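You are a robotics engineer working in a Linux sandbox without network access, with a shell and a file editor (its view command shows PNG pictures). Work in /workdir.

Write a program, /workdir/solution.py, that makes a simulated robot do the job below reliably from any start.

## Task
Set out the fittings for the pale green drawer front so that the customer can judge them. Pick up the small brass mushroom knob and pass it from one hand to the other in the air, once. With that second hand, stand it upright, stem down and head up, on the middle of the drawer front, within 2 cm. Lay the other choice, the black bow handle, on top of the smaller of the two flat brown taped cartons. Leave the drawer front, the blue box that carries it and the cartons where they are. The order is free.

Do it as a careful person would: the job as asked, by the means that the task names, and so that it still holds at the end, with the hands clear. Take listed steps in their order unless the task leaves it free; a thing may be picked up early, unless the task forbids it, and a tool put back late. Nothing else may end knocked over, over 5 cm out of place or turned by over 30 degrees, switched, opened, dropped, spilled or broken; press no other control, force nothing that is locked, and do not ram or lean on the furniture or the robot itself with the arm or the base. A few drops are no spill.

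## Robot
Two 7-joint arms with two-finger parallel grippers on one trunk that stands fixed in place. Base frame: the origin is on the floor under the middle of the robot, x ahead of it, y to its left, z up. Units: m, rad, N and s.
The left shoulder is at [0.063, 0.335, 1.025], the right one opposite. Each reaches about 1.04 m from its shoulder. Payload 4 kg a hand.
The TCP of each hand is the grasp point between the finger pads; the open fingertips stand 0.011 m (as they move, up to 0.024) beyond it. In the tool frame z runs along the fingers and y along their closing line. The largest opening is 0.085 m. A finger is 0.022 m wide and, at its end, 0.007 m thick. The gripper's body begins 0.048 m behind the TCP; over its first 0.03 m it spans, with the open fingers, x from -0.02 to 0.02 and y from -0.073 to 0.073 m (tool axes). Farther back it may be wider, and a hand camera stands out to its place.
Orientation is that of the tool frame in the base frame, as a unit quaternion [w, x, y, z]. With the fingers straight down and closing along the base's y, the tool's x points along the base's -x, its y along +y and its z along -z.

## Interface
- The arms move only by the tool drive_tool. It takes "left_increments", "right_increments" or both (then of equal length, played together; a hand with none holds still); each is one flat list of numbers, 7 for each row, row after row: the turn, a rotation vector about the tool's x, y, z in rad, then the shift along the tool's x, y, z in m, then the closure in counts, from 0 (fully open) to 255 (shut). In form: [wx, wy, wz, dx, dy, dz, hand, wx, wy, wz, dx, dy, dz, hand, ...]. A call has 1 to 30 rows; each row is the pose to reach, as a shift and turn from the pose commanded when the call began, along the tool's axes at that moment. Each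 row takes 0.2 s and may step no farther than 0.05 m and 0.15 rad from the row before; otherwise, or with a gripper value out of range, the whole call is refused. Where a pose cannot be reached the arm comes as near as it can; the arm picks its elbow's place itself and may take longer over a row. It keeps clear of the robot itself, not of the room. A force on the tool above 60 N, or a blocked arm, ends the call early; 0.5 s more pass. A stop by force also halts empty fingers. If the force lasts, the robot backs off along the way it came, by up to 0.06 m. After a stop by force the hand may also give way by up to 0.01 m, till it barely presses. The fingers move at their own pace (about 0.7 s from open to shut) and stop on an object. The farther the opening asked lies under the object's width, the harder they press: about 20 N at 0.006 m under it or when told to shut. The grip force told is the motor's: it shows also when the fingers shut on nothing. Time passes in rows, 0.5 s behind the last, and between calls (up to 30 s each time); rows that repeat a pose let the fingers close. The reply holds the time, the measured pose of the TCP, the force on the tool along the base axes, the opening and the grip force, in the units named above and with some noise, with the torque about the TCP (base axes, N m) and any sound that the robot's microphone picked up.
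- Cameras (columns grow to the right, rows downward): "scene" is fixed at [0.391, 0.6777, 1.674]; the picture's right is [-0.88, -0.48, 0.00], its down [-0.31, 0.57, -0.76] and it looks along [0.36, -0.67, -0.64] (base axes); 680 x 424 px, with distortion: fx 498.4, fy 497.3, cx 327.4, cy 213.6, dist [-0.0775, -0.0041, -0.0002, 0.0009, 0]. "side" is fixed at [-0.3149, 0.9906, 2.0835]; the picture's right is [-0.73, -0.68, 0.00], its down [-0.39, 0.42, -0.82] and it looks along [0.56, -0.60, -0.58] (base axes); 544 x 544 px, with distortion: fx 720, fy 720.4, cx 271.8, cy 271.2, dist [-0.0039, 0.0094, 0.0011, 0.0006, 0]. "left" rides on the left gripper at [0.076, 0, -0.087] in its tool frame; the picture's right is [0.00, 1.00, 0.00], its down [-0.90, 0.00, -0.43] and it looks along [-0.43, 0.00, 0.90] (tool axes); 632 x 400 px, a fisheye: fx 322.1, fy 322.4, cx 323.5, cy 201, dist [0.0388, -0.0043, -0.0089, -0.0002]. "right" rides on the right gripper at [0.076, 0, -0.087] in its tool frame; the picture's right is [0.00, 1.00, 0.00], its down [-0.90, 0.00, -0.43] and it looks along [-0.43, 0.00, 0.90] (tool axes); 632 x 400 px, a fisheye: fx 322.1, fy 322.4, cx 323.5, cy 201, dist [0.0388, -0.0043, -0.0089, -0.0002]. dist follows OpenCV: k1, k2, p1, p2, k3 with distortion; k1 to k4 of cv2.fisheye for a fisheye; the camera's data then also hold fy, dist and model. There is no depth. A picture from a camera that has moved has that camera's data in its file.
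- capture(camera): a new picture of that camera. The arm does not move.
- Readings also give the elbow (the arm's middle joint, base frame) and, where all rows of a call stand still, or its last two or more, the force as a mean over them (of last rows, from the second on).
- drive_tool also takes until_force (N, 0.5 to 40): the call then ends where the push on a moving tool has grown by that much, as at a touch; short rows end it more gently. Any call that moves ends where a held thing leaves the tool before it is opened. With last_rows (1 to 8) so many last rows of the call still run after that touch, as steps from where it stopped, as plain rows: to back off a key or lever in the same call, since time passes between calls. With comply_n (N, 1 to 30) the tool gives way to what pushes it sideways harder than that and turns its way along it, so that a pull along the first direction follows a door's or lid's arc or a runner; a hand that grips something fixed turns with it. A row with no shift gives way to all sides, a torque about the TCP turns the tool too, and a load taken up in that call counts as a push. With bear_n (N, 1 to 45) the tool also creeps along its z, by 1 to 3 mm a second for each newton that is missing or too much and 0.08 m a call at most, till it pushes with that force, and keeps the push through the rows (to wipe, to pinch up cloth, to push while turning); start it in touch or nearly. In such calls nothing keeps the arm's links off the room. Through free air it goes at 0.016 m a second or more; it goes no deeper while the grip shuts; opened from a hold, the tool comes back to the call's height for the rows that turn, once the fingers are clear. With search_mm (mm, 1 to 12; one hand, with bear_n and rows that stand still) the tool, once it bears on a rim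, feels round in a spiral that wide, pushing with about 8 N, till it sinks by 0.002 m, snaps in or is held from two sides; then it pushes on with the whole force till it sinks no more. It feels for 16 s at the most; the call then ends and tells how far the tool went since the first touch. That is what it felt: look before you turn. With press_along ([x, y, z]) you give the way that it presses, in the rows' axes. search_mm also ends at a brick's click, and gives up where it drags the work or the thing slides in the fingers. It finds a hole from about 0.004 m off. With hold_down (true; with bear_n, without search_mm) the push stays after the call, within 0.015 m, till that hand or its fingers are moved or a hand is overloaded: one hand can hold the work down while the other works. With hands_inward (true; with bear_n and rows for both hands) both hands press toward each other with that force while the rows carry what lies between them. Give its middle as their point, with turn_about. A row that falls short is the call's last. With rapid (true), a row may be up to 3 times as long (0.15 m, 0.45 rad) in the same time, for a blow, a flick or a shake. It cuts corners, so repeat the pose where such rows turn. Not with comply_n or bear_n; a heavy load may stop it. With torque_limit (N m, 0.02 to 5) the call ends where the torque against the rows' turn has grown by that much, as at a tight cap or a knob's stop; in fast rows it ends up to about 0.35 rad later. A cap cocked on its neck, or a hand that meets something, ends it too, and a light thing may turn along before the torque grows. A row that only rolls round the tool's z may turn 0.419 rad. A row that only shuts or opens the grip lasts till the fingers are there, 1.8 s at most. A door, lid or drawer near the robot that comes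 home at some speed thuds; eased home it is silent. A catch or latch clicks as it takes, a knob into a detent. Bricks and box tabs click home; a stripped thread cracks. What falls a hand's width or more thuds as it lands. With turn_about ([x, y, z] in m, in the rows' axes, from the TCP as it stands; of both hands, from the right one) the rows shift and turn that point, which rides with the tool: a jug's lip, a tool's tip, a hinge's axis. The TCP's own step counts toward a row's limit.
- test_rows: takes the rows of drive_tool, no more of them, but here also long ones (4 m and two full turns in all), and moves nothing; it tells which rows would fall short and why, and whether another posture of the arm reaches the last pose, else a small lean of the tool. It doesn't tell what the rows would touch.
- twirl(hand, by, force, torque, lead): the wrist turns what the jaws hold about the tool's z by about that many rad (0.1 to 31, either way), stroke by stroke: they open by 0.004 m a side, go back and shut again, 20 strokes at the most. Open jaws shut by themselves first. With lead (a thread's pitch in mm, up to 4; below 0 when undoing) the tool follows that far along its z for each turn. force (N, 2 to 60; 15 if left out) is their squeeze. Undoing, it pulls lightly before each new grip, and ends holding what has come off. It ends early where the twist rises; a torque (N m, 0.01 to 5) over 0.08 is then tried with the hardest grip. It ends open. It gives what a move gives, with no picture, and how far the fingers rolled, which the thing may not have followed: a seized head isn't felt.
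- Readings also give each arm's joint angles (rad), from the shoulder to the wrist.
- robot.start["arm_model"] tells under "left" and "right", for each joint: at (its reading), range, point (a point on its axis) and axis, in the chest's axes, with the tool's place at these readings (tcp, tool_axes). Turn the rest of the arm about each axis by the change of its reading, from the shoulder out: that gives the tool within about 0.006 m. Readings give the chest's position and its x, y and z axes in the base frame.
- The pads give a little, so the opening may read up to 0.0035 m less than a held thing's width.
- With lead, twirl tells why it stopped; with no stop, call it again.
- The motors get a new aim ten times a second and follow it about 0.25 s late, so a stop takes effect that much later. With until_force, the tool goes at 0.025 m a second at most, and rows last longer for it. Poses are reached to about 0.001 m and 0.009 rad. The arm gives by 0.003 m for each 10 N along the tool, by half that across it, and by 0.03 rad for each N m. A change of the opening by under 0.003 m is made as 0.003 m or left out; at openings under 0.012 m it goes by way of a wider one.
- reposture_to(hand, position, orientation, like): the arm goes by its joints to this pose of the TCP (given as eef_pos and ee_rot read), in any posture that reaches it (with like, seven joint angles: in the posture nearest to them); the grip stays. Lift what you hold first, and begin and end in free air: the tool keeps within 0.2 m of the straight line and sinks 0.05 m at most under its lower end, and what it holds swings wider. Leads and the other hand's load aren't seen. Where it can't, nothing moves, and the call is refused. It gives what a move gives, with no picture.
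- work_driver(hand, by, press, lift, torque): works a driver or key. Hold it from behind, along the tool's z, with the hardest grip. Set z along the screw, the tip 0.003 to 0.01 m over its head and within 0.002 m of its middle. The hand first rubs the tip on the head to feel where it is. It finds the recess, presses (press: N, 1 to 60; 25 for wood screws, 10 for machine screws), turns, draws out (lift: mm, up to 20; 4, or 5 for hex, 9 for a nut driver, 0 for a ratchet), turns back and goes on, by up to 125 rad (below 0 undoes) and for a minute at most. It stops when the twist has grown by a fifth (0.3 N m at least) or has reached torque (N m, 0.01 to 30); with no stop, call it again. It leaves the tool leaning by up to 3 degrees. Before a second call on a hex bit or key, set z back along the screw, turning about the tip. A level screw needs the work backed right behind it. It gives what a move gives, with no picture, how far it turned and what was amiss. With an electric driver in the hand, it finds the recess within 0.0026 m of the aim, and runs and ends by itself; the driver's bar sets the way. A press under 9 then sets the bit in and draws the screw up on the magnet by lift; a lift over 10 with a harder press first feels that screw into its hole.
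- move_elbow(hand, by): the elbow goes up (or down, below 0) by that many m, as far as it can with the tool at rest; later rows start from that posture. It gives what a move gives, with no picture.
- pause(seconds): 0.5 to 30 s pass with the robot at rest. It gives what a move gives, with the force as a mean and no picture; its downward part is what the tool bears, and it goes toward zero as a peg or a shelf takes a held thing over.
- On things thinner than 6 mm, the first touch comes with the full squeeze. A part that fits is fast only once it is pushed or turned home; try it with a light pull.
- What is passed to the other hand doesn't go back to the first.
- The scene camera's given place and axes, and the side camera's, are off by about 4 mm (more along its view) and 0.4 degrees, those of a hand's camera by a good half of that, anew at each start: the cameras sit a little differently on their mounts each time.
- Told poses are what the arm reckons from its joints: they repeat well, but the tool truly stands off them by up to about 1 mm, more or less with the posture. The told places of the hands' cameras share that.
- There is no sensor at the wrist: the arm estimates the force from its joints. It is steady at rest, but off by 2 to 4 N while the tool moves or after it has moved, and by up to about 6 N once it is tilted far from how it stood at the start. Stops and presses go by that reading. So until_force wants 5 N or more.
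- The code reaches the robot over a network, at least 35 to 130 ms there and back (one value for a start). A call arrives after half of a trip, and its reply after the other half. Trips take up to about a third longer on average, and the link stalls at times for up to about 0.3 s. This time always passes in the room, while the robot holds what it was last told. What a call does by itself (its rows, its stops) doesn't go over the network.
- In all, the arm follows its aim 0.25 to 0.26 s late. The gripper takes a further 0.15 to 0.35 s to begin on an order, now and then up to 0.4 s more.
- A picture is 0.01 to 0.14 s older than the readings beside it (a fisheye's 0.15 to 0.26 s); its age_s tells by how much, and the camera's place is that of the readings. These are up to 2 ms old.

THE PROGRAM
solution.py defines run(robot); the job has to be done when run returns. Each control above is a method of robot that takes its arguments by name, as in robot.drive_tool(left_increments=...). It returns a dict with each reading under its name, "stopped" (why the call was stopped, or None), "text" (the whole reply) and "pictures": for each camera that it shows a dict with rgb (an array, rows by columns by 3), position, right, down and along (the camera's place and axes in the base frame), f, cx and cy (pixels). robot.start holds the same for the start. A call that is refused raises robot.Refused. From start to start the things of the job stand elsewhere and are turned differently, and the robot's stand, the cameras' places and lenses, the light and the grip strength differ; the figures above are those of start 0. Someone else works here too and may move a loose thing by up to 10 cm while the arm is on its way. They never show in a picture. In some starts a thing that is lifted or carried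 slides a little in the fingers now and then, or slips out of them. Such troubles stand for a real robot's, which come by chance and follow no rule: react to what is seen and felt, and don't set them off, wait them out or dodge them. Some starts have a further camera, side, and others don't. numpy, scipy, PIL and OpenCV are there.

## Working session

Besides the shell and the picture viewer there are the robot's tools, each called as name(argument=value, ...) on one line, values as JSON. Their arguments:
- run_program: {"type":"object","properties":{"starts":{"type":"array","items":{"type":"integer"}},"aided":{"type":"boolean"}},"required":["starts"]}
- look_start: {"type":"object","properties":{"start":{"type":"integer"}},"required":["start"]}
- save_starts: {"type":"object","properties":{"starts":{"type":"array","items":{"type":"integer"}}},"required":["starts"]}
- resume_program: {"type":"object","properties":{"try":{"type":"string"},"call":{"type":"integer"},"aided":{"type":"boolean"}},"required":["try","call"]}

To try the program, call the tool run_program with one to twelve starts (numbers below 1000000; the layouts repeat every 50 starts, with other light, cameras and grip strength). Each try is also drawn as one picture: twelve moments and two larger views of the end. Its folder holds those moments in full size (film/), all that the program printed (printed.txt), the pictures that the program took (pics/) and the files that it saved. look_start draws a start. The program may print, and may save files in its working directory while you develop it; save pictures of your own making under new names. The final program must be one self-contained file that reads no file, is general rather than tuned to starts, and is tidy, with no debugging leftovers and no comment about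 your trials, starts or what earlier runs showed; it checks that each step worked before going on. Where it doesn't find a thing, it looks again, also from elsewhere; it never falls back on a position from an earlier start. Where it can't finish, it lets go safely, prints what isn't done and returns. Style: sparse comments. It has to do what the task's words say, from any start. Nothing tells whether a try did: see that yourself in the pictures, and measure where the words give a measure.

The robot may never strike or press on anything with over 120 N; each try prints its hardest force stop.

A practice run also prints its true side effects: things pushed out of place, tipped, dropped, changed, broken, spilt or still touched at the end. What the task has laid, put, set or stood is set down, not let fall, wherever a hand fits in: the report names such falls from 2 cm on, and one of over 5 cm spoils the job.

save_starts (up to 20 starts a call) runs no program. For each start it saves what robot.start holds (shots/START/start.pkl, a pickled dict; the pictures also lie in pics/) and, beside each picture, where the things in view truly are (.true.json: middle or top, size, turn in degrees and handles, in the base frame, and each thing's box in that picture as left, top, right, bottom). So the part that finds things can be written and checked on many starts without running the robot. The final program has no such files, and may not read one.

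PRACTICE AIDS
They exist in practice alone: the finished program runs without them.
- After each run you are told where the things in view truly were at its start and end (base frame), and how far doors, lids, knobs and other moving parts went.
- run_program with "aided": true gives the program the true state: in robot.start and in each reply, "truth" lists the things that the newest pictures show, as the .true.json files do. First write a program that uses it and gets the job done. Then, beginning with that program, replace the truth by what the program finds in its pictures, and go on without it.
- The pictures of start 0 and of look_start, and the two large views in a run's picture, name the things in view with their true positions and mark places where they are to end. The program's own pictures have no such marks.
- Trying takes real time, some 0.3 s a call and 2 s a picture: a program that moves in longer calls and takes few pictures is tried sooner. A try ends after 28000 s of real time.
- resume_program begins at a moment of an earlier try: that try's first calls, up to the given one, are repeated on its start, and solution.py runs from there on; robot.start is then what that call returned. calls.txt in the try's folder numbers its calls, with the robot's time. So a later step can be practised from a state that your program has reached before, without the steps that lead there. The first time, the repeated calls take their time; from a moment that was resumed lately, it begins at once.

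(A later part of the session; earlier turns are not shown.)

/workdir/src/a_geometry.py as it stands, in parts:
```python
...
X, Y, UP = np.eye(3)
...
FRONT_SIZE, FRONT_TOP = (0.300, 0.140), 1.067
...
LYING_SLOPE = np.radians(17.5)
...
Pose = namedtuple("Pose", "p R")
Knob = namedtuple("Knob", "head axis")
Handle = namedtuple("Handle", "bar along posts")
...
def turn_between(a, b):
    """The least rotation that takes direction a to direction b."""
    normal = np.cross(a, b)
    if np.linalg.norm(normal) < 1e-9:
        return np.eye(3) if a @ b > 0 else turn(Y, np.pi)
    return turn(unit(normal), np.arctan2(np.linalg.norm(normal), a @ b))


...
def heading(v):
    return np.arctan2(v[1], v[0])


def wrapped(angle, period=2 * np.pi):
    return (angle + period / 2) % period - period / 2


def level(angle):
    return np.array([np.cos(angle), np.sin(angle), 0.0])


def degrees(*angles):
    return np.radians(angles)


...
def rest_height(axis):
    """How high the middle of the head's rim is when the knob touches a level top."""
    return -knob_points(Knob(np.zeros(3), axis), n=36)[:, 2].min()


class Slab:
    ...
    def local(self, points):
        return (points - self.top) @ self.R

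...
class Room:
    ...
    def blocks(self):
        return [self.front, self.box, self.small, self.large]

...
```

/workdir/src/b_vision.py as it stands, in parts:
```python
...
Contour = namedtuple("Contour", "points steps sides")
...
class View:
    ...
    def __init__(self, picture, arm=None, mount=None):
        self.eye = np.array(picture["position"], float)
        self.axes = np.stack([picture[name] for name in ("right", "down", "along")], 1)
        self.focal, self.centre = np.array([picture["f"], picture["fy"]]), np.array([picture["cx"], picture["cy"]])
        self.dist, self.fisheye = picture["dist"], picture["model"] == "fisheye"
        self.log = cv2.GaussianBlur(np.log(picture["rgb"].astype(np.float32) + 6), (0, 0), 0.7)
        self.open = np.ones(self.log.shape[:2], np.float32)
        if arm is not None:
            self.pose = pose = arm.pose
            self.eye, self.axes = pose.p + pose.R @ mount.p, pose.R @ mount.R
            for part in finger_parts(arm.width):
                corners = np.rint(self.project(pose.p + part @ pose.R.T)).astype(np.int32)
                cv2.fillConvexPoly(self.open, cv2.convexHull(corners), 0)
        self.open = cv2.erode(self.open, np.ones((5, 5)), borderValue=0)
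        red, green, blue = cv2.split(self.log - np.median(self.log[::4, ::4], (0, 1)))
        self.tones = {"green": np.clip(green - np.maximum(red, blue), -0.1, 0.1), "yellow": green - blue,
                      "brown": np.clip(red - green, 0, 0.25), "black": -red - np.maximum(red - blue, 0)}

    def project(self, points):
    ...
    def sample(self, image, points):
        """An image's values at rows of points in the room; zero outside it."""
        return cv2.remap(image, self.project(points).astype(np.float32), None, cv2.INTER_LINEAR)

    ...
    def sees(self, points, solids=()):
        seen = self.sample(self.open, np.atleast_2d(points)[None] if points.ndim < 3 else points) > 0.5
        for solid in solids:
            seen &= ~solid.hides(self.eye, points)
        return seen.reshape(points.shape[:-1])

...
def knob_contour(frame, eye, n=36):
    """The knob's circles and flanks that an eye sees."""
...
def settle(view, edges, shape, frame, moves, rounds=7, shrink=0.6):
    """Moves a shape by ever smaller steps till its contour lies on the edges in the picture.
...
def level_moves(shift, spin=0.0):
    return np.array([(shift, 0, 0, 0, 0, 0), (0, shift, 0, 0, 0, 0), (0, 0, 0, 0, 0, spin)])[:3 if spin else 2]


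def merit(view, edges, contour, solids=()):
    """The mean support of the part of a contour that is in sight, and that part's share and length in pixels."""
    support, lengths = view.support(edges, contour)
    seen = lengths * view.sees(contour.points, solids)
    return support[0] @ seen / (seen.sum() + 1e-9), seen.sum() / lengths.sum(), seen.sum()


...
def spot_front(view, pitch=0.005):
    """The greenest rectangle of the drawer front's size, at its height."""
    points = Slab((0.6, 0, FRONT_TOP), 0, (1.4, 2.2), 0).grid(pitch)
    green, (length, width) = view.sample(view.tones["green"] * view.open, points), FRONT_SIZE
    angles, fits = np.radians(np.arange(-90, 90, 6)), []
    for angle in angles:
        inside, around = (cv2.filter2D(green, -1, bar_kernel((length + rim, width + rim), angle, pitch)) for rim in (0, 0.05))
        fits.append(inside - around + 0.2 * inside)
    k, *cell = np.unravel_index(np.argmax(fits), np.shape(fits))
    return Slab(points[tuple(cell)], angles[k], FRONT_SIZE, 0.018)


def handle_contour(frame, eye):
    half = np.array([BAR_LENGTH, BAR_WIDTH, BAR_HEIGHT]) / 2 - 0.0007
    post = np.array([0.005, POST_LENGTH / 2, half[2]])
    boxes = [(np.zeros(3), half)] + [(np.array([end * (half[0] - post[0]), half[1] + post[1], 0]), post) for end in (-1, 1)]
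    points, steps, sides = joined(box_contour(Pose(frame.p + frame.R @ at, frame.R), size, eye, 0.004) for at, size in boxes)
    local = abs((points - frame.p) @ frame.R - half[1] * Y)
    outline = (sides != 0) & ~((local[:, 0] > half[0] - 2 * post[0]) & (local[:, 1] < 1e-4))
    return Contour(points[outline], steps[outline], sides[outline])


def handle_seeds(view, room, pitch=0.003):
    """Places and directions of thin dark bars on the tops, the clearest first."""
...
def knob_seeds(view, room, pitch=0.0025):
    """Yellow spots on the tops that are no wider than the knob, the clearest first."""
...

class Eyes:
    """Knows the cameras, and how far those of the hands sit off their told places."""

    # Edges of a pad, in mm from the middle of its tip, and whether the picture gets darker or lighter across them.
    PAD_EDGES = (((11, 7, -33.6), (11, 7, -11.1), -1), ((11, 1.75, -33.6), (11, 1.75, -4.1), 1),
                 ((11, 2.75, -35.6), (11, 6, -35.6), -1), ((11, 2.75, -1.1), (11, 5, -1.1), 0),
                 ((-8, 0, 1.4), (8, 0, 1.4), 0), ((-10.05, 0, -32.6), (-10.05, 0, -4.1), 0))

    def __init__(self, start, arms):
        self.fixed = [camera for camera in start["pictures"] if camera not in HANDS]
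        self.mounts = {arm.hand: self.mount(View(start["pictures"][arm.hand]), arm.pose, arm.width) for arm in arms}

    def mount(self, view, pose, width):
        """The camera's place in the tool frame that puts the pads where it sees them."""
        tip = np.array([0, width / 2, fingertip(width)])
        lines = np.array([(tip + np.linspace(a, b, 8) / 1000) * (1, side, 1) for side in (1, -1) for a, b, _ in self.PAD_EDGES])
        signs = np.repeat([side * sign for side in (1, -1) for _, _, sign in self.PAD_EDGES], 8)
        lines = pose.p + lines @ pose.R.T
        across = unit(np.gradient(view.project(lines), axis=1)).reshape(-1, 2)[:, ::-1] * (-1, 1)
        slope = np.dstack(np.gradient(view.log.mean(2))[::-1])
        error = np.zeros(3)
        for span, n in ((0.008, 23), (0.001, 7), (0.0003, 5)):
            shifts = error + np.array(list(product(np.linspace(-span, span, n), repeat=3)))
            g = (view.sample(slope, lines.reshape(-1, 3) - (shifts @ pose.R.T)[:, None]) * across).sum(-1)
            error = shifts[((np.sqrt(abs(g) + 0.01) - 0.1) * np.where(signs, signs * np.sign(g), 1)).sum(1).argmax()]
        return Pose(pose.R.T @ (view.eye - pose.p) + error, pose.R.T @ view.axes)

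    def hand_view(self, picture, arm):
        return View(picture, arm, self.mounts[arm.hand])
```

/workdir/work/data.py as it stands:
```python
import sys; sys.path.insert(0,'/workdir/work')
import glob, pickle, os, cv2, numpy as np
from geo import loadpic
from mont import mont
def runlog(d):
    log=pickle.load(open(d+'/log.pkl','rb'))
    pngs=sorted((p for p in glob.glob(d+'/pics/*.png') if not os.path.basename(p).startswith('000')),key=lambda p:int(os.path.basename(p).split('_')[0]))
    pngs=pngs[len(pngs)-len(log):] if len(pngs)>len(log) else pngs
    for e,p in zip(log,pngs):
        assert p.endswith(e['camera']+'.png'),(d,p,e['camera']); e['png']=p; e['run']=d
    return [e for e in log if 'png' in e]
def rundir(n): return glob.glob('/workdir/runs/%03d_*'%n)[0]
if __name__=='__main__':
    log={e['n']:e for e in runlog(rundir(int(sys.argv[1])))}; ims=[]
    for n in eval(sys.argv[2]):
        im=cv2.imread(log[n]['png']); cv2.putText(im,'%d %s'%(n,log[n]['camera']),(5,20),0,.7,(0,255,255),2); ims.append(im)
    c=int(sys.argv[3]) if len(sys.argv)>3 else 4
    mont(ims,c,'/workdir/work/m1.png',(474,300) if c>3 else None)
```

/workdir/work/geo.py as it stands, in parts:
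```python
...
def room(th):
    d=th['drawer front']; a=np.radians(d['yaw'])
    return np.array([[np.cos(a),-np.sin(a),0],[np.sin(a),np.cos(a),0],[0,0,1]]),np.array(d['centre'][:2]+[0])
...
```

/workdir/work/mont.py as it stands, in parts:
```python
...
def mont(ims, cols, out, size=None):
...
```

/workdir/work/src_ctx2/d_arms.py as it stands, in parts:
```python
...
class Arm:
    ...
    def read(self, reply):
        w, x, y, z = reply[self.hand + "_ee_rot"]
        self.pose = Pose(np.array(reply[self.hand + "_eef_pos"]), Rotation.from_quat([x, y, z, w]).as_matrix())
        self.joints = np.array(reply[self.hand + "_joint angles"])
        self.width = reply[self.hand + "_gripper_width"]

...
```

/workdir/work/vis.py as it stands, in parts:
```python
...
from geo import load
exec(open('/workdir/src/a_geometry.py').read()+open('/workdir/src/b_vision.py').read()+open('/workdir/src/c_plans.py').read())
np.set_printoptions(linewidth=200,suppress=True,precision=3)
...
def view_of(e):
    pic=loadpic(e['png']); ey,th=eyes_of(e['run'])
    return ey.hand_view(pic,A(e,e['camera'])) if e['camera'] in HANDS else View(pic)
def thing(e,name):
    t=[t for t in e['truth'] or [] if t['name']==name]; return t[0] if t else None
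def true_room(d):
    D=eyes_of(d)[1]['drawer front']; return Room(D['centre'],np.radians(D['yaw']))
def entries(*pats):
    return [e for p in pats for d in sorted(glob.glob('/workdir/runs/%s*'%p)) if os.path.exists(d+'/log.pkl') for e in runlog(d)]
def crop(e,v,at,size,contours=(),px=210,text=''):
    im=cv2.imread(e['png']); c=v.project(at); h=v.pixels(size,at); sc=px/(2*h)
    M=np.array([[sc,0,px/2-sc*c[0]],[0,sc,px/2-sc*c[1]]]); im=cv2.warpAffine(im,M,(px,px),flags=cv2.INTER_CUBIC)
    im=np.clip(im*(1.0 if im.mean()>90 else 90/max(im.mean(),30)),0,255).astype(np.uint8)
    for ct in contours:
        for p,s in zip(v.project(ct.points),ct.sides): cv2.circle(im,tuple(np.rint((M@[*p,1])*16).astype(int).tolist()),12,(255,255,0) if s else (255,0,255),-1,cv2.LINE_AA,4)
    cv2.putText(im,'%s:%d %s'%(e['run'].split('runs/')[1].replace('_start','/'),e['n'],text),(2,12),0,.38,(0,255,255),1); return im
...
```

```bash
cd /workdir; python3 - <<'E'
s=open('src/b_vision.py').read()
s=s.replace('''

class Eyes:''','''

def best_fit(view, shape, tone, seeds, solids=()):
    """Settles a shape from each (frame, moves) seed; the fit with the most evidence as (frame, support, share)."""
    edges = view.edges(tone)

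    def rated(frame, moves):
        support, share, length = merit(view, edges, shape(frame, view.eye), solids)
        return (support - 0.35) * length, frame, moves, support, share

    rough = sorted((rated(settle(view, edges, shape, frame, moves, 3), moves) for frame, moves in seeds), key=lambda fit: -fit[0])
    fine = [rated(settle(view, edges, shape, frame, 0.4 * moves, 6), moves) for _, frame, moves, _, _ in rough[:4]]
    _, frame, _, support, share = max(fine, key=lambda fit: fit[0], default=(0, None, 0, 0, 0))
    return frame, support, share


def resting_knobs(ground):
    """Seeds for the ways in which the knob can rest on a point."""
    lying = [level(a) * np.cos(LYING_SLOPE) + UP * np.sin(LYING_SLOPE) for a in np.radians(np.arange(0, 360, 45))]
    return [(Pose(ground + UP * rest_height(axis) + 0.005 * axis * (1, 1, 0), turn_between(UP, axis)),
             level_moves(0.009, 0.5 * (abs(axis[2]) < 0.7))) for axis in (UP, -UP, *lying)]


def spot_knob(view, room, guess=None):
    grounds = knob_seeds(view, room)
    if guess is not None:
        grounds = [guess.head - UP * rest_height(guess.axis)] + [p for p in grounds if np.linalg.norm(p - guess.head) > 0.03][:1]
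    frame, support, share = best_fit(view, knob_contour, "yellow", [seed for p in grounds for seed in resting_knobs(p)], room.blocks())
    view.last = support, share
    return Knob(frame.p, frame.R[:, 2]) if support > 0.0 and share > 0.3 else None


def spot_handle(view, room):
    frame, support, share = best_fit(view, handle_contour, "black", [(seed, level_moves(0.008, 0.08)) for seed in handle_seeds(view, room)], room.blocks())
    view.last = support, share
    return Handle(frame.p, frame.R[:, 0], frame.R[:, 1]) if support > 0.0 and share > 0.3 else None


class Eyes:''')
open('src/b_vision.py','w').write(s)
E
cd work; cat > t7.py <<'E'
from vis import *
what=sys.argv[1]; ims=[]
for e in entries(*sys.argv[2:]):
    if 'check_hold' in e['who'] or 'pass_knob' in e['who']: continue
    v=view_of(e); room=true_room(e['run']); t0=time.time(); t=thing(e,'brass knob' if what=='k' else 'bow handle')
    f=(spot_knob if what=='k' else spot_handle)(v,room); msg='none'; bad=False
    if f and t:
        if what=='k': c=f.head-.009*f.axis; msg='err %.1f tilt %d/%d'%(1e3*np.linalg.norm(c-t['centre']),np.degrees(np.arccos(f.axis[2])),t['tilt']); bad=np.linalg.norm(c-t['centre'])>.03 or abs(np.degrees(np.arccos(f.axis[2]))-t['tilt'])>20
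        else: c=f.bar+.0115*f.posts; a=np.degrees(wrapped(heading(f.along)-np.radians(t['yaw']))); msg='err %.1f yaw %.1f'%(1e3*np.linalg.norm(c-t['centre']),a); bad=np.linalg.norm(c-t['centre'])>.03 or abs(a)>10
    elif f: msg='FALSE'; bad=True
    elif t and v.sees(np.array(t['centre']),room.blocks()): msg='MISS'; bad=True
    print(e['run'][-7:],e['n'],e['camera'],'r%.2f'%np.linalg.norm(t['centre']-v.eye) if t else '-',msg,'sup %.2f share %.2f'%v.last,'t%.1f'%(time.time()-t0),'<<<' if bad else '')
E
(python3 t7.py k 009 010 > k.txt &  python3 t7.py h 009 010 > h.txt; wait); grep '<<<' k.txt; echo; grep -v '<<<' k.txt | grep err | sort -k10 -n | head -20; echo; grep -v '<<<' k.txt | grep err | sort -k6 -n | tail -25
```

```text
_start0 4 side r1.85 err 13.8 tilt 72/0 sup 0.79 share 1.00 t0.8 <<<
_start0 6 right r0.92 err 213.1 tilt 72/0 sup 0.56 share 0.36 t0.8 <<<
_start0 22 right r1.02 err 992.4 tilt 180/0 sup 0.26 share 0.69 t0.6 <<<
_start0 34 right r0.87 err 866.4 tilt 72/0 sup 0.28 share 0.91 t0.6 <<<
_start0 36 right r0.88 err 866.6 tilt 72/0 sup 0.33 share 0.72 t0.5 <<<
_start0 48 right r0.49 err 432.8 tilt 72/0 sup 0.40 share 0.66 t1.1 <<<
_start0 103 left r0.25 err 6.5 tilt 0/180 sup 0.92 share 0.71 t1.1 <<<
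_start1 3 scene r1.20 err 13.9 tilt 72/0 sup 0.81 share 1.00 t0.8 <<<
_start1 6 right r1.03 err 484.7 tilt 72/0 sup 0.41 share 1.00 t0.6 <<<
_start1 27 left r0.42 err 16.1 tilt 72/0 sup 0.74 share 0.48 t1.0 <<<
_start1 28 left r0.42 err 16.9 tilt 72/0 sup 0.77 share 0.50 t1.1 <<<
_start1 123 left r0.69 err 429.1 tilt 72/72 sup 0.54 share 0.64 t1.0 <<<
_start1 125 scene r1.25 err 465.1 tilt 72/72 sup 0.42 share 1.00 t0.9 <<<
_start1 126 side r1.99 err 328.9 tilt 72/72 sup 0.62 share 1.00 t0.9 <<<
_start1 128 left r0.69 err 372.9 tilt 72/72 sup 0.43 share 1.00 t1.0 <<<
_start1 130 scene r1.25 err 453.2 tilt 72/72 sup 0.43 share 1.00 t1.0 <<<
_start1 131 side r1.99 err 328.5 tilt 72/72 sup 0.63 share 1.00 t0.9 <<<
_start1 133 left r0.69 err 373.2 tilt 72/72 sup 0.43 share 1.00 t1.0 <<<
_start1 135 scene r1.25 err 452.8 tilt 72/72 sup 0.43 share 1.00 t0.9 <<<
_start1 136 side r1.99 err 328.5 tilt 72/72 sup 0.62 share 1.00 t0.9 <<<
_start1 138 left r0.69 err 426.0 tilt 72/72 sup 0.53 share 0.64 t1.0 <<<
_start1 140 scene r1.25 err 610.5 tilt 72/72 sup 0.35 share 1.00 t0.8 <<<
_start1 141 side r1.99 err 328.8 tilt 72/72 sup 0.62 share 1.00 t1.0 <<<
_start1 143 left r0.69 err 366.4 tilt 72/72 sup 0.41 share 1.00 t1.1 <<<
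_start1 145 scene r1.25 err 453.6 tilt 72/72 sup 0.43 share 1.00 t0.9 <<<
_start1 146 side r1.99 err 328.8 tilt 72/72 sup 0.61 share 1.00 t0.9 <<<
_start1 148 left r0.69 err 372.2 tilt 72/72 sup 0.44 share 1.00 t1.1 <<<
_start1 150 scene r1.25 err 453.4 tilt 72/72 sup 0.43 share 1.00 t0.9 <<<
_start1 151 side r1.99 err 328.3 tilt 72/72 sup 0.61 share 1.00 t0.9 <<<
_start1 153 left r0.69 err 371.5 tilt 72/72 sup 0.44 share 1.00 t1.1 <<<
_start1 155 scene r1.25 err 453.1 tilt 72/72 sup 0.43 share 1.00 t1.0 <<<
_start1 156 side r1.99 err 328.7 tilt 72/72 sup 0.61 share 1.00 t0.9 <<<
_start1 158 left r0.69 err 365.9 tilt 72/72 sup 0.42 share 1.00 t0.9 <<<
_start1 160 scene r1.25 err 454.1 tilt 72/72 sup 0.43 share 1.00 t0.8 <<<
_start1 161 side r1.99 err 328.7 tilt 72/72 sup 0.61 share 1.00 t0.9 <<<
_start1 163 left r0.69 err 428.1 tilt 72/72 sup 0.56 share 0.64 t1.0 <<<
_start1 165 scene r1.25 err 465.2 tilt 72/72 sup 0.43 share 1.00 t0.9 <<<
_start1 166 side r1.99 err 328.7 tilt 72/72 sup 0.62 share 1.00 t0.8 <<<
start12 5 left r0.62 err 18.2 tilt 72/0 sup 0.79 share 1.00 t1.0 <<<
start12 6 right r1.09 err 524.2 tilt 72/0 sup 0.43 share 1.00 t0.9 <<<
start12 7 left r0.62 err 18.3 tilt 72/0 sup 0.82 share 1.00 t1.0 <<<
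start12 19 right r0.80 err 776.6 tilt 0/0 sup 0.41 share 0.35 t0.5 <<<
start12 27 right r0.86 err 442.1 tilt 0/0 sup 0.32 share 0.69 t0.4 <<<
start12 32 right r0.78 err 757.8 tilt 0/0 sup 0.25 share 0.60 t0.5 <<<
start12 34 right r0.80 err 780.6 tilt 0/0 sup 0.37 share 0.47 t0.6 <<<
start12 42 right r0.77 err 342.9 tilt 72/0 sup 0.40 share 0.85 t1.0 <<<
start12 47 right r0.71 err 694.7 tilt 72/0 sup 0.36 share 0.93 t0.6 <<<
start12 49 right r0.72 err 703.4 tilt 0/0 sup 0.28 share 0.51 t0.5 <<<
start12 60 left r0.48 err 152.6 tilt 180/0 sup 0.54 share 0.54 t1.0 <<<
start12 61 left r0.48 err 177.3 tilt 72/0 sup 0.53 share 0.55 t1.0 <<<
_start2 3 scene r1.34 err 24.9 tilt 72/0 sup 0.85 share 1.00 t0.8 <<<
_start2 5 left r0.62 err 8.9 tilt 72/0 sup 0.88 share 1.00 t0.8 <<<
_start2 7 left r0.62 err 8.9 tilt 72/0 sup 0.86 share 1.00 t0.8 <<<
_start2 10 right r0.70 err 516.3 tilt 72/0 sup 0.36 share 0.44 t0.4 <<<
_start2 25 right r0.55 err 65.9 tilt 0/0 sup 0.59 share 0.51 t0.9 <<<
_start2 26 left r0.62 err 8.8 tilt 72/0 sup 0.83 share 1.00 t0.8 <<<
_start2 78 scene r1.29 err 65.5 tilt 72/72 sup 0.50 share 0.95 t0.8 <<<
_start2 83 scene r1.29 err 223.6 tilt 72/72 sup 0.48 share 1.00 t0.8 <<<
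_start2 88 scene r1.29 err 64.9 tilt 72/72 sup 0.53 share 0.95 t0.8 <<<
_start2 93 scene r1.29 err 65.5 tilt 72/72 sup 0.47 share 0.97 t0.8 <<<
_start2 98 scene r1.29 err 64.5 tilt 72/72 sup 0.56 share 0.97 t0.8 <<<
_start2 102 right r0.92 err 228.8 tilt 72/72 sup 0.57 share 0.38 t0.7 <<<
_start2 103 scene r1.29 err 63.7 tilt 72/72 sup 0.53 share 0.97 t0.8 <<<
start24 4 side r1.75 err 7.6 tilt 72/0 sup 0.74 share 1.00 t0.8 <<<
start24 6 right r0.85 err 262.9 tilt 72/0 sup 0.51 share 0.63 t0.9 <<<
start24 25 right r0.46 err 390.0 tilt 72/0 sup 0.44 share 0.72 t1.1 <<<
start24 72 left r0.13 err 11.0 tilt 72/0 sup 0.45 share 0.45 t1.6 <<<
start29 4 side r1.57 err 4.5 tilt 72/0 sup 0.83 share 1.00 t0.7 <<<
start29 5 left r1.03 err 138.1 tilt 72/0 sup 0.44 share 1.00 t0.3 <<<
start29 6 right r0.68 err 5.6 tilt 72/0 sup 0.78 share 1.00 t0.8 <<<
start29 9 left r0.88 err 7.3 tilt 72/0 sup 0.84 share 1.00 t0.7 <<<
start29 12 right r1.01 err 1013.1 tilt 72/0 sup 0.42 share 1.00 t0.3 <<<
start29 14 right r1.01 err 1006.6 tilt 72/0 sup 0.35 share 1.00 t0.4 <<<
start29 16 right r1.02 err 1008.1 tilt 72/0 sup 0.34 share 1.00 t0.4 <<<
start29 27 right r1.01 err 1002.2 tilt 72/0 sup 0.43 share 1.00 t0.3 <<<
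start29 29 right r1.01 err 1001.5 tilt 72/0 sup 0.36 share 1.00 t0.4 <<<
start29 31 right r1.01 err 1002.4 tilt 72/0 sup 0.36 share 1.00 t0.4 <<<
start29 57 right r0.73 err 976.1 tilt 72/0 sup 0.63 share 0.31 t0.6 <<<
_start4 4 side r1.63 err 135.3 tilt 72/0 sup 0.78 share 1.00 t0.8 <<<
_start4 6 right r0.98 err 484.6 tilt 72/0 sup 0.43 share 1.00 t0.8 <<<
_start4 27 left r0.41 err 17.4 tilt 72/0 sup 0.84 share 0.44 t0.9 <<<
_start4 28 left r0.41 err 15.9 tilt 72/0 sup 0.83 share 0.40 t0.9 <<<

_start2 94 side r0.89 err 4.0 tilt 72/72 sup 0.64 share 1.00 t0.9 
_start0 49 left r0.69 err 3.2 tilt 0/0 sup 0.65 share 0.81 t0.9 
_start2 104 side r0.89 err 4.1 tilt 72/72 sup 0.66 share 1.00 t1.0 
_start2 89 side r0.89 err 8.4 tilt 72/72 sup 0.66 share 1.00 t0.9 
_start2 99 side r0.89 err 4.1 tilt 72/72 sup 0.66 share 1.00 t1.0 
_start0 7 left r0.69 err 1.4 tilt 0/0 sup 0.67 share 0.81 t1.0 
_start1 5 left r0.57 err 2.9 tilt 0/0 sup 0.68 share 1.00 t1.0 
_start1 7 left r0.57 err 2.9 tilt 0/0 sup 0.69 share 1.00 t1.0 
_start2 79 side r0.89 err 4.1 tilt 72/72 sup 0.69 share 1.00 t0.9 
_start0 5 left r0.69 err 1.4 tilt 0/0 sup 0.70 share 0.81 t1.0 
_start2 84 side r0.89 err 4.1 tilt 72/72 sup 0.70 share 1.00 t1.0 
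start29 100 left r0.88 err 0.7 tilt 0/0 sup 0.71 share 1.00 t0.7 
_start4 7 left r0.62 err 1.2 tilt 0/0 sup 0.74 share 1.00 t0.8 
_start0 3 scene r1.01 err 13.2 tilt 0/0 sup 0.75 share 1.00 t0.9 
_start4 5 left r0.62 err 1.0 tilt 0/0 sup 0.75 share 1.00 t0.8 
_start2 75 left r0.28 err 2.3 tilt 72/72 sup 0.76 share 1.00 t1.0 
_start2 80 left r0.28 err 1.8 tilt 72/72 sup 0.76 share 1.00 t0.9 
_start2 76 left r0.28 err 1.6 tilt 72/72 sup 0.77 share 1.00 t0.6 
_start2 86 left r0.28 err 1.8 tilt 72/72 sup 0.77 share 1.00 t1.1 
_start1 105 right r0.19 err 0.7 tilt 180/180 sup 0.78 share 1.00 t0.9 

_start4 35 left r0.12 err 2.2 tilt 0/0 sup 1.07 share 0.95 t1.0 
_start2 75 left r0.28 err 2.3 tilt 72/72 sup 0.76 share 1.00 t1.0 
start24 26 left r0.73 err 2.6 tilt 0/0 sup 0.88 share 1.00 t0.8 
_start0 107 right r0.19 err 2.8 tilt 180/180 sup 1.01 share 1.00 t1.1 
_start1 5 left r0.57 err 2.9 tilt 0/0 sup 0.68 share 1.00 t1.0 
_start1 7 left r0.57 err 2.9 tilt 0/0 sup 0.69 share 1.00 t1.0 
_start1 86 right r0.19 err 2.9 tilt 180/180 sup 0.98 share 1.00 t1.0 
start24 5 left r0.73 err 2.9 tilt 0/0 sup 0.87 share 1.00 t0.9 
start24 7 left r0.73 err 3.0 tilt 0/0 sup 0.89 share 1.00 t0.9 
_start2 4 side r0.91 err 3.1 tilt 0/0 sup 0.90 share 1.00 t0.9 
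_start0 49 left r0.69 err 3.2 tilt 0/0 sup 0.65 share 0.81 t0.9 
_start2 94 side r0.89 err 4.0 tilt 72/72 sup 0.64 share 1.00 t0.9 
_start2 104 side r0.89 err 4.1 tilt 72/72 sup 0.66 share 1.00 t1.0 
_start2 79 side r0.89 err 4.1 tilt 72/72 sup 0.69 share 1.00 t0.9 
_start2 84 side r0.89 err 4.1 tilt 72/72 sup 0.70 share 1.00 t1.0 
_start2 99 side r0.89 err 4.1 tilt 72/72 sup 0.66 share 1.00 t1.0 
start29 3 scene r0.94 err 4.7 tilt 0/0 sup 0.90 share 1.00 t0.8 
start24 3 scene r1.04 err 7.2 tilt 0/0 sup 0.79 share 1.00 t0.9 
_start2 89 side r0.89 err 8.4 tilt 72/72 sup 0.66 share 1.00 t0.9 
_start1 4 side r1.91 err 9.3 tilt 0/0 sup 0.79 share 1.00 t1.0 
start12 117 left r0.29 err 9.8 tilt 0/0 sup 0.99 share 1.00 t1.0 
_start4 3 scene r1.30 err 11.1 tilt 0/0 sup 0.90 share 1.00 t0.8 
start12 4 side r1.94 err 11.9 tilt 0/0 sup 0.85 share 1.00 t0.9 
start12 3 scene r1.24 err 12.0 tilt 0/0 sup 0.85 share 1.00 t0.8 
_start0 3 scene r1.01 err 13.2 tilt 0/0 sup 0.75 share 1.00 t0.9 
```

```bash
cd /workdir/work; grep '<<<' h.txt; echo; grep -v '<<<' h.txt | grep err | sort -k10 -n | head -20; echo; grep -v '<<<' h.txt | grep err | sort -k6 -n | tail -25; grep -c . h.txt
```

```text
_start0 5 left r1.15 err 995.8 yaw -44.1 sup 0.87 share 1.00 t1.3 <<<
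_start0 7 left r1.15 err 967.1 yaw -46.0 sup 0.84 share 1.00 t1.4 <<<
_start0 49 left r0.80 err 516.0 yaw -104.6 sup 0.85 share 1.00 t1.2 <<<
_start0 55 left r0.40 err 614.0 yaw -105.8 sup 0.70 share 0.45 t0.9 <<<
_start0 57 left r0.38 err 417.2 yaw 74.7 sup 0.43 share 1.00 t0.7 <<<
_start0 67 left r0.54 err 219.6 yaw 75.4 sup 0.66 share 0.48 t0.8 <<<
_start0 70 left r0.38 err 385.3 yaw 73.6 sup 0.35 share 0.83 t0.8 <<<
_start0 72 left r0.36 err 344.6 yaw -104.3 sup 0.53 share 0.80 t0.6 <<<
_start0 74 left r0.36 err 456.1 yaw 74.4 sup 1.35 share 0.43 t0.8 <<<
_start1 5 left r1.09 err 730.4 yaw -4.7 sup 0.80 share 1.00 t1.4 <<<
_start1 7 left r1.09 err 730.3 yaw -4.7 sup 0.81 share 1.00 t1.3 <<<
_start1 31 left r0.42 err 410.6 yaw -100.5 sup 0.59 share 1.00 t0.9 <<<
_start1 33 left r0.40 err 294.8 yaw -10.9 sup 0.52 share 0.74 t0.8 <<<
_start1 35 left r0.40 err 400.9 yaw 79.6 sup 0.55 share 0.94 t0.7 <<<
_start1 47 left r0.49 err 367.8 yaw -99.3 sup 0.57 share 0.89 t1.3 <<<
_start1 50 left r0.43 err 307.0 yaw 168.9 sup 0.68 share 0.77 t1.3 <<<
_start1 52 left r0.42 err 375.4 yaw -99.4 sup 0.76 share 0.56 t1.3 <<<
_start1 54 left r0.41 err 461.5 yaw -101.0 sup 1.00 share 0.47 t1.2 <<<
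_start1 86 right r0.27 err 131.8 yaw -10.9 sup 0.63 share 0.90 t1.2 <<<
_start1 88 right r0.25 err 132.6 yaw -10.9 sup 0.60 share 0.65 t0.9 <<<
_start1 90 right r0.24 err 349.4 yaw -9.5 sup 1.14 share 0.40 t0.9 <<<
_start1 105 right r0.31 err 287.9 yaw -99.6 sup 0.90 share 0.85 t1.2 <<<
_start1 122 right r0.50 err 462.6 yaw 79.0 sup 0.85 share 1.00 t0.8 <<<
_start1 124 right r0.50 err 462.6 yaw 79.1 sup 0.84 share 1.00 t0.8 <<<
_start1 125 scene r1.30 err 419.6 yaw -99.5 sup 0.80 share 0.85 t1.4 <<<
_start1 126 side r2.05 err 422.1 yaw -100.4 sup 0.73 share 1.00 t1.3 <<<
_start1 127 right r0.50 err 462.5 yaw 79.0 sup 0.84 share 1.00 t0.8 <<<
_start1 129 right r0.50 err 462.5 yaw 79.0 sup 0.82 share 1.00 t0.8 <<<
_start1 130 scene r1.30 err 423.3 yaw -100.2 sup 0.85 share 0.83 t1.3 <<<
_start1 131 side r2.05 err 377.2 yaw -101.0 sup 0.77 share 1.00 t1.3 <<<
_start1 132 right r0.50 err 409.5 yaw 78.9 sup 0.99 share 0.75 t0.7 <<<
_start1 134 right r0.50 err 462.5 yaw 78.9 sup 0.83 share 1.00 t0.7 <<<
_start1 135 scene r1.30 err 414.6 yaw -99.7 sup 0.81 share 0.88 t1.4 <<<
_start1 136 side r2.05 err 540.5 yaw -99.9 sup 0.82 share 1.00 t1.4 <<<
_start1 137 right r0.50 err 462.5 yaw 78.9 sup 0.83 share 1.00 t0.8 <<<
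_start1 139 right r0.50 err 409.3 yaw 78.8 sup 0.96 share 0.75 t0.7 <<<
_start1 140 scene r1.30 err 422.8 yaw -99.5 sup 0.87 share 0.84 t1.4 <<<
_start1 141 side r2.05 err 517.7 yaw -100.8 sup 0.74 share 1.00 t1.3 <<<
_start1 142 right r0.50 err 407.9 yaw 79.6 sup 0.95 share 0.75 t0.6 <<<
_start1 144 right r0.50 err 462.5 yaw 79.0 sup 0.83 share 1.00 t0.7 <<<
_start1 145 scene r1.30 err 423.3 yaw -99.0 sup 0.85 share 0.83 t1.2 <<<
_start1 146 side r2.05 err 517.1 yaw -100.9 sup 0.73 share 1.00 t1.3 <<<
_start1 147 right r0.50 err 462.5 yaw 79.0 sup 0.83 share 1.00 t0.8 <<<
_start1 149 right r0.50 err 462.5 yaw 79.0 sup 0.82 share 1.00 t0.8 <<<
_start1 150 scene r1.30 err 422.6 yaw -100.4 sup 0.85 share 0.84 t1.2 <<<
_start1 151 side r2.05 err 392.4 yaw -100.3 sup 0.71 share 1.00 t1.3 <<<
_start1 152 right r0.50 err 462.5 yaw 79.0 sup 0.83 share 1.00 t0.8 <<<
_start1 154 right r0.50 err 462.5 yaw 79.1 sup 0.84 share 1.00 t0.8 <<<
_start1 155 scene r1.30 err 418.9 yaw -99.0 sup 0.82 share 0.85 t1.3 <<<
_start1 156 side r2.05 err 517.1 yaw -99.3 sup 0.73 share 1.00 t1.4 <<<
_start1 157 right r0.50 err 462.5 yaw 78.9 sup 0.84 share 1.00 t0.8 <<<
_start1 159 right r0.50 err 462.5 yaw 79.0 sup 0.84 share 1.00 t0.7 <<<
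_start1 160 scene r1.30 err 416.4 yaw -99.7 sup 0.80 share 0.88 t1.2 <<<
_start1 161 side r2.05 err 516.6 yaw -100.0 sup 0.73 share 1.00 t1.2 <<<
_start1 162 right r0.50 err 462.4 yaw 78.9 sup 0.83 share 1.00 t0.7 <<<
_start1 164 right r0.50 err 462.5 yaw 79.0 sup 0.84 share 1.00 t0.7 <<<
_start1 165 scene r1.30 err 419.9 yaw -100.1 sup 0.81 share 0.85 t1.3 <<<
_start1 166 side r2.05 err 416.7 yaw -100.2 sup 0.78 share 1.00 t1.2 <<<
start12 5 left r1.00 err 584.1 yaw 85.4 sup 0.82 share 1.00 t1.3 <<<
start12 7 left r1.00 err 584.1 yaw 85.7 sup 0.82 share 1.00 t1.2 <<<
start12 64 left r0.45 err 396.0 yaw -100.1 sup 0.74 share 1.00 t0.8 <<<
start12 66 left r0.44 err 410.0 yaw -100.6 sup 0.80 share 1.00 t0.7 <<<
start12 68 left r0.44 err 428.1 yaw 79.6 sup 0.78 share 1.00 t0.8 <<<
start12 80 left r0.52 err 327.8 yaw 169.0 sup 0.54 share 0.88 t1.3 <<<
start12 83 left r0.47 err 293.8 yaw 169.1 sup 0.75 share 0.66 t1.1 <<<
start12 85 left r0.46 err 407.7 yaw -99.0 sup 0.67 share 0.56 t1.1 <<<
start12 87 left r0.45 err 447.7 yaw -100.7 sup 1.23 share 0.42 t1.1 <<<
_start2 31 left r0.45 err 287.4 yaw 171.6 sup 0.71 share 0.75 t0.8 <<<
_start2 33 left r0.44 err 419.6 yaw -97.6 sup 0.51 share 1.00 t0.7 <<<
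_start2 35 left r0.43 err 421.5 yaw -97.5 sup 0.49 share 1.00 t0.7 <<<
_start2 75 left r0.53 err 367.0 yaw -5.9 sup 0.57 share 1.00 t1.2 <<<
_start2 76 left r0.53 err 367.4 yaw 82.6 sup 0.51 share 1.00 t1.2 <<<
_start2 78 scene r1.08 err 659.9 yaw -98.7 sup 1.03 share 0.92 t1.1 <<<
_start2 79 side r1.18 err 150.5 yaw 173.4 sup 1.03 share 1.00 t1.1 <<<
_start2 80 left r0.53 err 366.2 yaw -7.1 sup 0.63 share 1.00 t1.1 <<<
_start2 81 left r0.53 err 368.4 yaw 82.5 sup 0.52 share 1.00 t1.1 <<<
_start2 83 scene r1.08 err 661.5 yaw -98.6 sup 1.03 share 0.91 t1.1 <<<
_start2 84 side r1.18 err 150.4 yaw 173.3 sup 1.06 share 1.00 t1.2 <<<
_start2 85 left r0.53 err 368.3 yaw 82.5 sup 0.52 share 1.00 t1.2 <<<
_start2 86 left r0.53 err 368.7 yaw 82.5 sup 0.52 share 1.00 t1.1 <<<
_start2 88 scene r1.08 err 662.9 yaw -98.7 sup 1.02 share 0.90 t1.1 <<<
_start2 89 side r1.18 err 150.2 yaw 173.6 sup 1.01 share 1.00 t1.2 <<<
_start2 90 left r0.53 err 368.5 yaw 82.4 sup 0.50 share 1.00 t1.2 <<<
_start2 91 left r0.53 err 366.5 yaw -7.2 sup 0.64 share 1.00 t1.2 <<<
_start2 93 scene r1.08 err 664.1 yaw -99.3 sup 1.02 share 0.89 t1.0 <<<
_start2 94 side r1.18 err 150.3 yaw 173.2 sup 1.08 share 1.00 t1.1 <<<
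_start2 95 left r0.53 err 368.5 yaw 82.4 sup 0.51 share 1.00 t1.1 <<<
_start2 96 left r0.53 err 366.7 yaw -7.4 sup 0.63 share 1.00 t1.1 <<<
_start2 98 scene r1.08 err 661.9 yaw -98.9 sup 1.02 share 0.91 t1.1 <<<
_start2 99 side r1.18 err 150.1 yaw 172.9 sup 1.04 share 1.00 t1.1 <<<
_start2 100 left r0.53 err 368.3 yaw 82.6 sup 0.51 share 1.00 t1.1 <<<
_start2 101 left r0.53 err 368.3 yaw 82.7 sup 0.51 share 1.00 t1.1 <<<
_start2 103 scene r1.08 err 661.5 yaw -99.2 sup 0.99 share 0.91 t1.1 <<<
_start2 104 side r1.18 err 150.5 yaw 173.3 sup 1.01 share 1.00 t1.2 <<<
start24 5 left r1.17 err 795.8 yaw -99.5 sup 0.70 share 1.00 t1.1 <<<
start24 7 left r1.17 err 796.1 yaw -99.1 sup 0.70 share 1.00 t1.1 <<<
start24 26 left r0.81 err 153.9 yaw -15.3 sup 0.75 share 1.00 t1.0 <<<
start24 31 left r0.40 err 403.4 yaw -102.5 sup 0.87 share 0.91 t0.9 <<<
start24 33 left r0.38 err 391.2 yaw 77.7 sup 0.78 share 0.89 t0.8 <<<
start24 35 left r0.36 err 364.1 yaw -103.3 sup 0.53 share 0.80 t0.9 <<<
start24 47 left r0.50 err 367.7 yaw -102.3 sup 0.54 share 1.00 t1.1 <<<
start24 52 left r0.36 err 323.9 yaw 78.4 sup 0.53 share 0.81 t0.6 <<<
start24 54 left r0.35 err 455.0 yaw 77.8 sup 1.27 share 0.44 t0.8 <<<
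start24 65 left r0.48 err 367.0 yaw 166.9 sup 0.62 share 1.00 t1.2 <<<
start24 68 left r0.38 err 336.7 yaw -101.3 sup 0.65 share 0.90 t0.7 <<<
start24 70 left r0.37 err 363.6 yaw -101.3 sup 0.83 share 0.57 t1.1 <<<
start24 72 left r0.36 err 381.4 yaw 76.4 sup 1.24 share 0.42 t1.1 <<<
start29 5 left r1.44 err 1115.5 yaw 157.4 sup 0.64 share 1.00 t0.6 <<<
start29 6 right r0.84 err 700.6 yaw 155.8 sup 0.80 share 1.00 t1.2 <<<
start29 9 left r1.17 err 776.8 yaw -114.1 sup 0.62 share 1.00 t1.2 <<<
_start4 5 left r1.21 err 1092.6 yaw -56.4 sup 0.88 share 1.00 t1.2 <<<
_start4 6 right r0.64 err 705.8 yaw -57.4 sup 0.76 share 1.00 t1.3 <<<
_start4 7 left r1.21 err 1093.0 yaw -56.6 sup 0.88 share 1.00 t1.1 <<<
_start4 31 left r0.42 err 294.9 yaw 167.9 sup 0.76 share 0.91 t0.9 <<<
_start4 33 left r0.40 err 404.5 yaw 78.0 sup 0.53 share 0.92 t0.8 <<<
_start4 35 left r0.39 err 410.8 yaw 78.2 sup 0.55 share 0.89 t0.7 <<<
_start4 47 left r0.49 err 348.0 yaw -102.4 sup 0.48 share 0.93 t1.2 <<<
_start4 50 left r0.39 err 346.1 yaw 167.8 sup 0.55 share 1.00 t1.0 <<<
_start4 52 left r0.38 err 369.5 yaw -100.0 sup 0.62 share 0.74 t1.0 <<<

_start1 109 right r0.25 err 1.4 yaw -0.0 sup 1.08 share 1.00 t0.8 
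_start0 48 right r0.29 err 1.7 yaw -0.2 sup 1.09 share 1.00 t1.4 
start29 16 right r0.13 err 1.8 yaw 0.6 sup 1.11 share 1.00 t0.8 
_start2 25 right r0.28 err 2.0 yaw -0.2 sup 1.13 share 0.95 t1.3 
_start1 107 right r0.27 err 0.8 yaw -0.4 sup 1.14 share 1.00 t1.2 
start29 61 right r0.13 err 1.3 yaw 0.2 sup 1.15 share 1.00 t0.7 
start29 31 right r0.13 err 1.5 yaw 0.8 sup 1.16 share 1.00 t0.7 
start29 59 right r0.16 err 1.4 yaw 0.2 sup 1.16 share 1.00 t0.8 
start29 29 right r0.16 err 1.6 yaw 0.8 sup 1.17 share 1.00 t0.8 
start29 14 right r0.16 err 1.0 yaw 0.6 sup 1.18 share 1.00 t0.8 
start29 44 right r0.16 err 1.7 yaw 0.3 sup 1.18 share 1.00 t0.7 
start29 46 right r0.13 err 0.1 yaw 0.4 sup 1.18 share 1.00 t0.7 
_start2 4 side r1.32 err 7.0 yaw -0.3 sup 1.21 share 1.00 t1.3 
start29 12 right r0.19 err 1.0 yaw 0.6 sup 1.22 share 1.00 t0.7 
start29 57 right r0.19 err 0.6 yaw 0.1 sup 1.22 share 1.00 t0.7 
_start2 12 right r0.16 err 1.1 yaw -0.5 sup 1.24 share 1.00 t0.7 
start29 27 right r0.19 err 0.7 yaw 0.6 sup 1.24 share 1.00 t0.7 
start29 42 right r0.19 err 0.6 yaw 0.2 sup 1.25 share 1.00 t0.6 
_start0 109 right r0.36 err 1.5 yaw 0.1 sup 1.26 share 1.00 t1.0 
_start2 14 right r0.13 err 0.4 yaw -0.5 sup 1.26 share 0.77 t0.8 

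_start1 128 left r0.65 err 2.6 yaw 0.3 sup 1.43 share 1.00 t1.3 
_start1 148 left r0.65 err 2.6 yaw 0.3 sup 1.43 share 1.00 t1.3 
_start1 158 left r0.65 err 2.6 yaw 0.3 sup 1.47 share 1.00 t1.3 
_start1 101 left r0.36 err 2.7 yaw 0.0 sup 1.34 share 1.00 t1.3 
start24 6 right r0.63 err 2.8 yaw 0.2 sup 1.58 share 1.00 t1.1 
_start1 123 left r0.65 err 2.9 yaw 0.2 sup 1.42 share 1.00 t1.4 
_start2 6 right r0.56 err 3.1 yaw -0.3 sup 1.45 share 0.82 t1.1 
_start1 6 right r0.63 err 3.8 yaw -0.2 sup 1.50 share 1.00 t1.3 
_start4 4 side r1.22 err 3.8 yaw -0.1 sup 1.60 share 1.00 t1.2 
start29 100 left r0.89 err 5.7 yaw 0.7 sup 1.40 share 1.00 t1.1 
start24 4 side r2.23 err 6.2 yaw 0.4 sup 1.43 share 1.00 t1.1 
start29 3 scene r1.61 err 6.5 yaw 0.1 sup 1.46 share 1.00 t1.2 
_start2 4 side r1.32 err 7.0 yaw -0.3 sup 1.21 share 1.00 t1.3 
start12 3 scene r1.56 err 7.5 yaw -0.4 sup 1.54 share 1.00 t1.3 
_start2 26 left r0.75 err 8.4 yaw 0.1 sup 1.42 share 0.96 t1.2 
_start2 3 scene r0.90 err 9.2 yaw -1.1 sup 1.53 share 1.00 t1.2 
_start1 3 scene r1.66 err 11.1 yaw 0.1 sup 1.55 share 1.00 t1.3 
_start2 5 left r0.82 err 12.0 yaw 1.1 sup 1.51 share 0.50 t1.2 
_start2 7 left r0.82 err 12.1 yaw 1.1 sup 1.52 share 0.50 t1.1 
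_start4 3 scene r1.70 err 12.4 yaw 0.0 sup 1.57 share 1.00 t1.2 
start24 3 scene r1.49 err 13.8 yaw -0.2 sup 1.43 share 1.00 t1.1 
_start0 3 scene r1.55 err 14.0 yaw 0.3 sup 1.42 share 1.00 t1.2 
start12 10 right r0.19 err 14.7 yaw 0.0 sup 1.45 share 0.63 t0.8 
start12 4 side r2.32 err 16.1 yaw 0.3 sup 1.51 share 1.00 t1.3 
_start0 4 side r2.20 err 17.0 yaw 0.3 sup 1.46 share 1.00 t1.3 
230
```

```bash
cd /workdir; python3 - <<'E'
s=open('src/b_vision.py').read()
s=s.replace('''        red, green, blue = cv2.split(self.log - np.median(self.log[::4, ::4], (0, 1)))
        self.tones = {"green": np.clip(green - np.maximum(red, blue), -0.1, 0.1), "yellow": green - blue,
                      "brown": np.clip(red - green, 0, 0.25), "black": -red - np.maximum(red - blue, 0)}
''','''        red, green, blue = cv2.split(self.log)
        self.tones = {"green": green - np.maximum(red, blue), "yellow": green - blue, "brown": red - green,
                      "black": -red - np.maximum(red - blue, 0)}
''')
s=s.replace('''    green, (length, width) = view.sample(view.tones["green"] * view.open, points), FRONT_SIZE
''','''    green = np.clip(view.tones["green"] - np.median(view.tones["green"]), -0.1, 0.1)
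    green, (length, width) = view.sample(green * view.open, points), FRONT_SIZE
''')
s=s.replace('''    local = abs((points - frame.p) @ frame.R - half[1] * Y)
    outline = (sides != 0) & ~((local[:, 0] > half[0] - 2 * post[0]) & (local[:, 1] < 1e-4))
    return Contour(points[outline], steps[outline], sides[outline])''','''    local = abs((points - frame.p) @ frame.R - half[1] * Y)
    at_post = local[:, 0] > half[0] - 2 * post[0] - 1e-4
    outline = (sides != 0) & ~(at_post & (local[:, 1] < 1e-4))
    return Contour(points[outline], (steps * np.where(at_post, 2.5, 1)[:, None])[outline], sides[outline])''')
open('src/b_vision.py','w').write(s)
E
cd work; cat > t8.py <<'E'
from vis import *
ims=[]
for run,ns in eval(sys.argv[1]):
  for e in entries(run):
    if e['n'] not in ns or (run[-1].isdigit() and 'start' in run and not e['run'].endswith(run)): continue
    v=view_of(e); room=true_room(e['run']); f=spot_knob(v,room); t=thing(e,'brass knob')
    ims.append(crop(e,v,f.head,.04,[],310)); ims.append(crop(e,v,f.head,.04,[knob_contour(Pose(f.head,turn_between(UP,f.axis)),v.eye)],310,'%.2f'%v.last[0]))
mont(ims,6,'/workdir/work/m1.png')
E
python3 t8.py "[('009',[103,48]),('010_start2',[75,76,25,102]),('010_start12',[117,5,60]),('010_start4',[4,27]),('010_start1',[123,126,120,121])]"
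```

```text
(no output)
```

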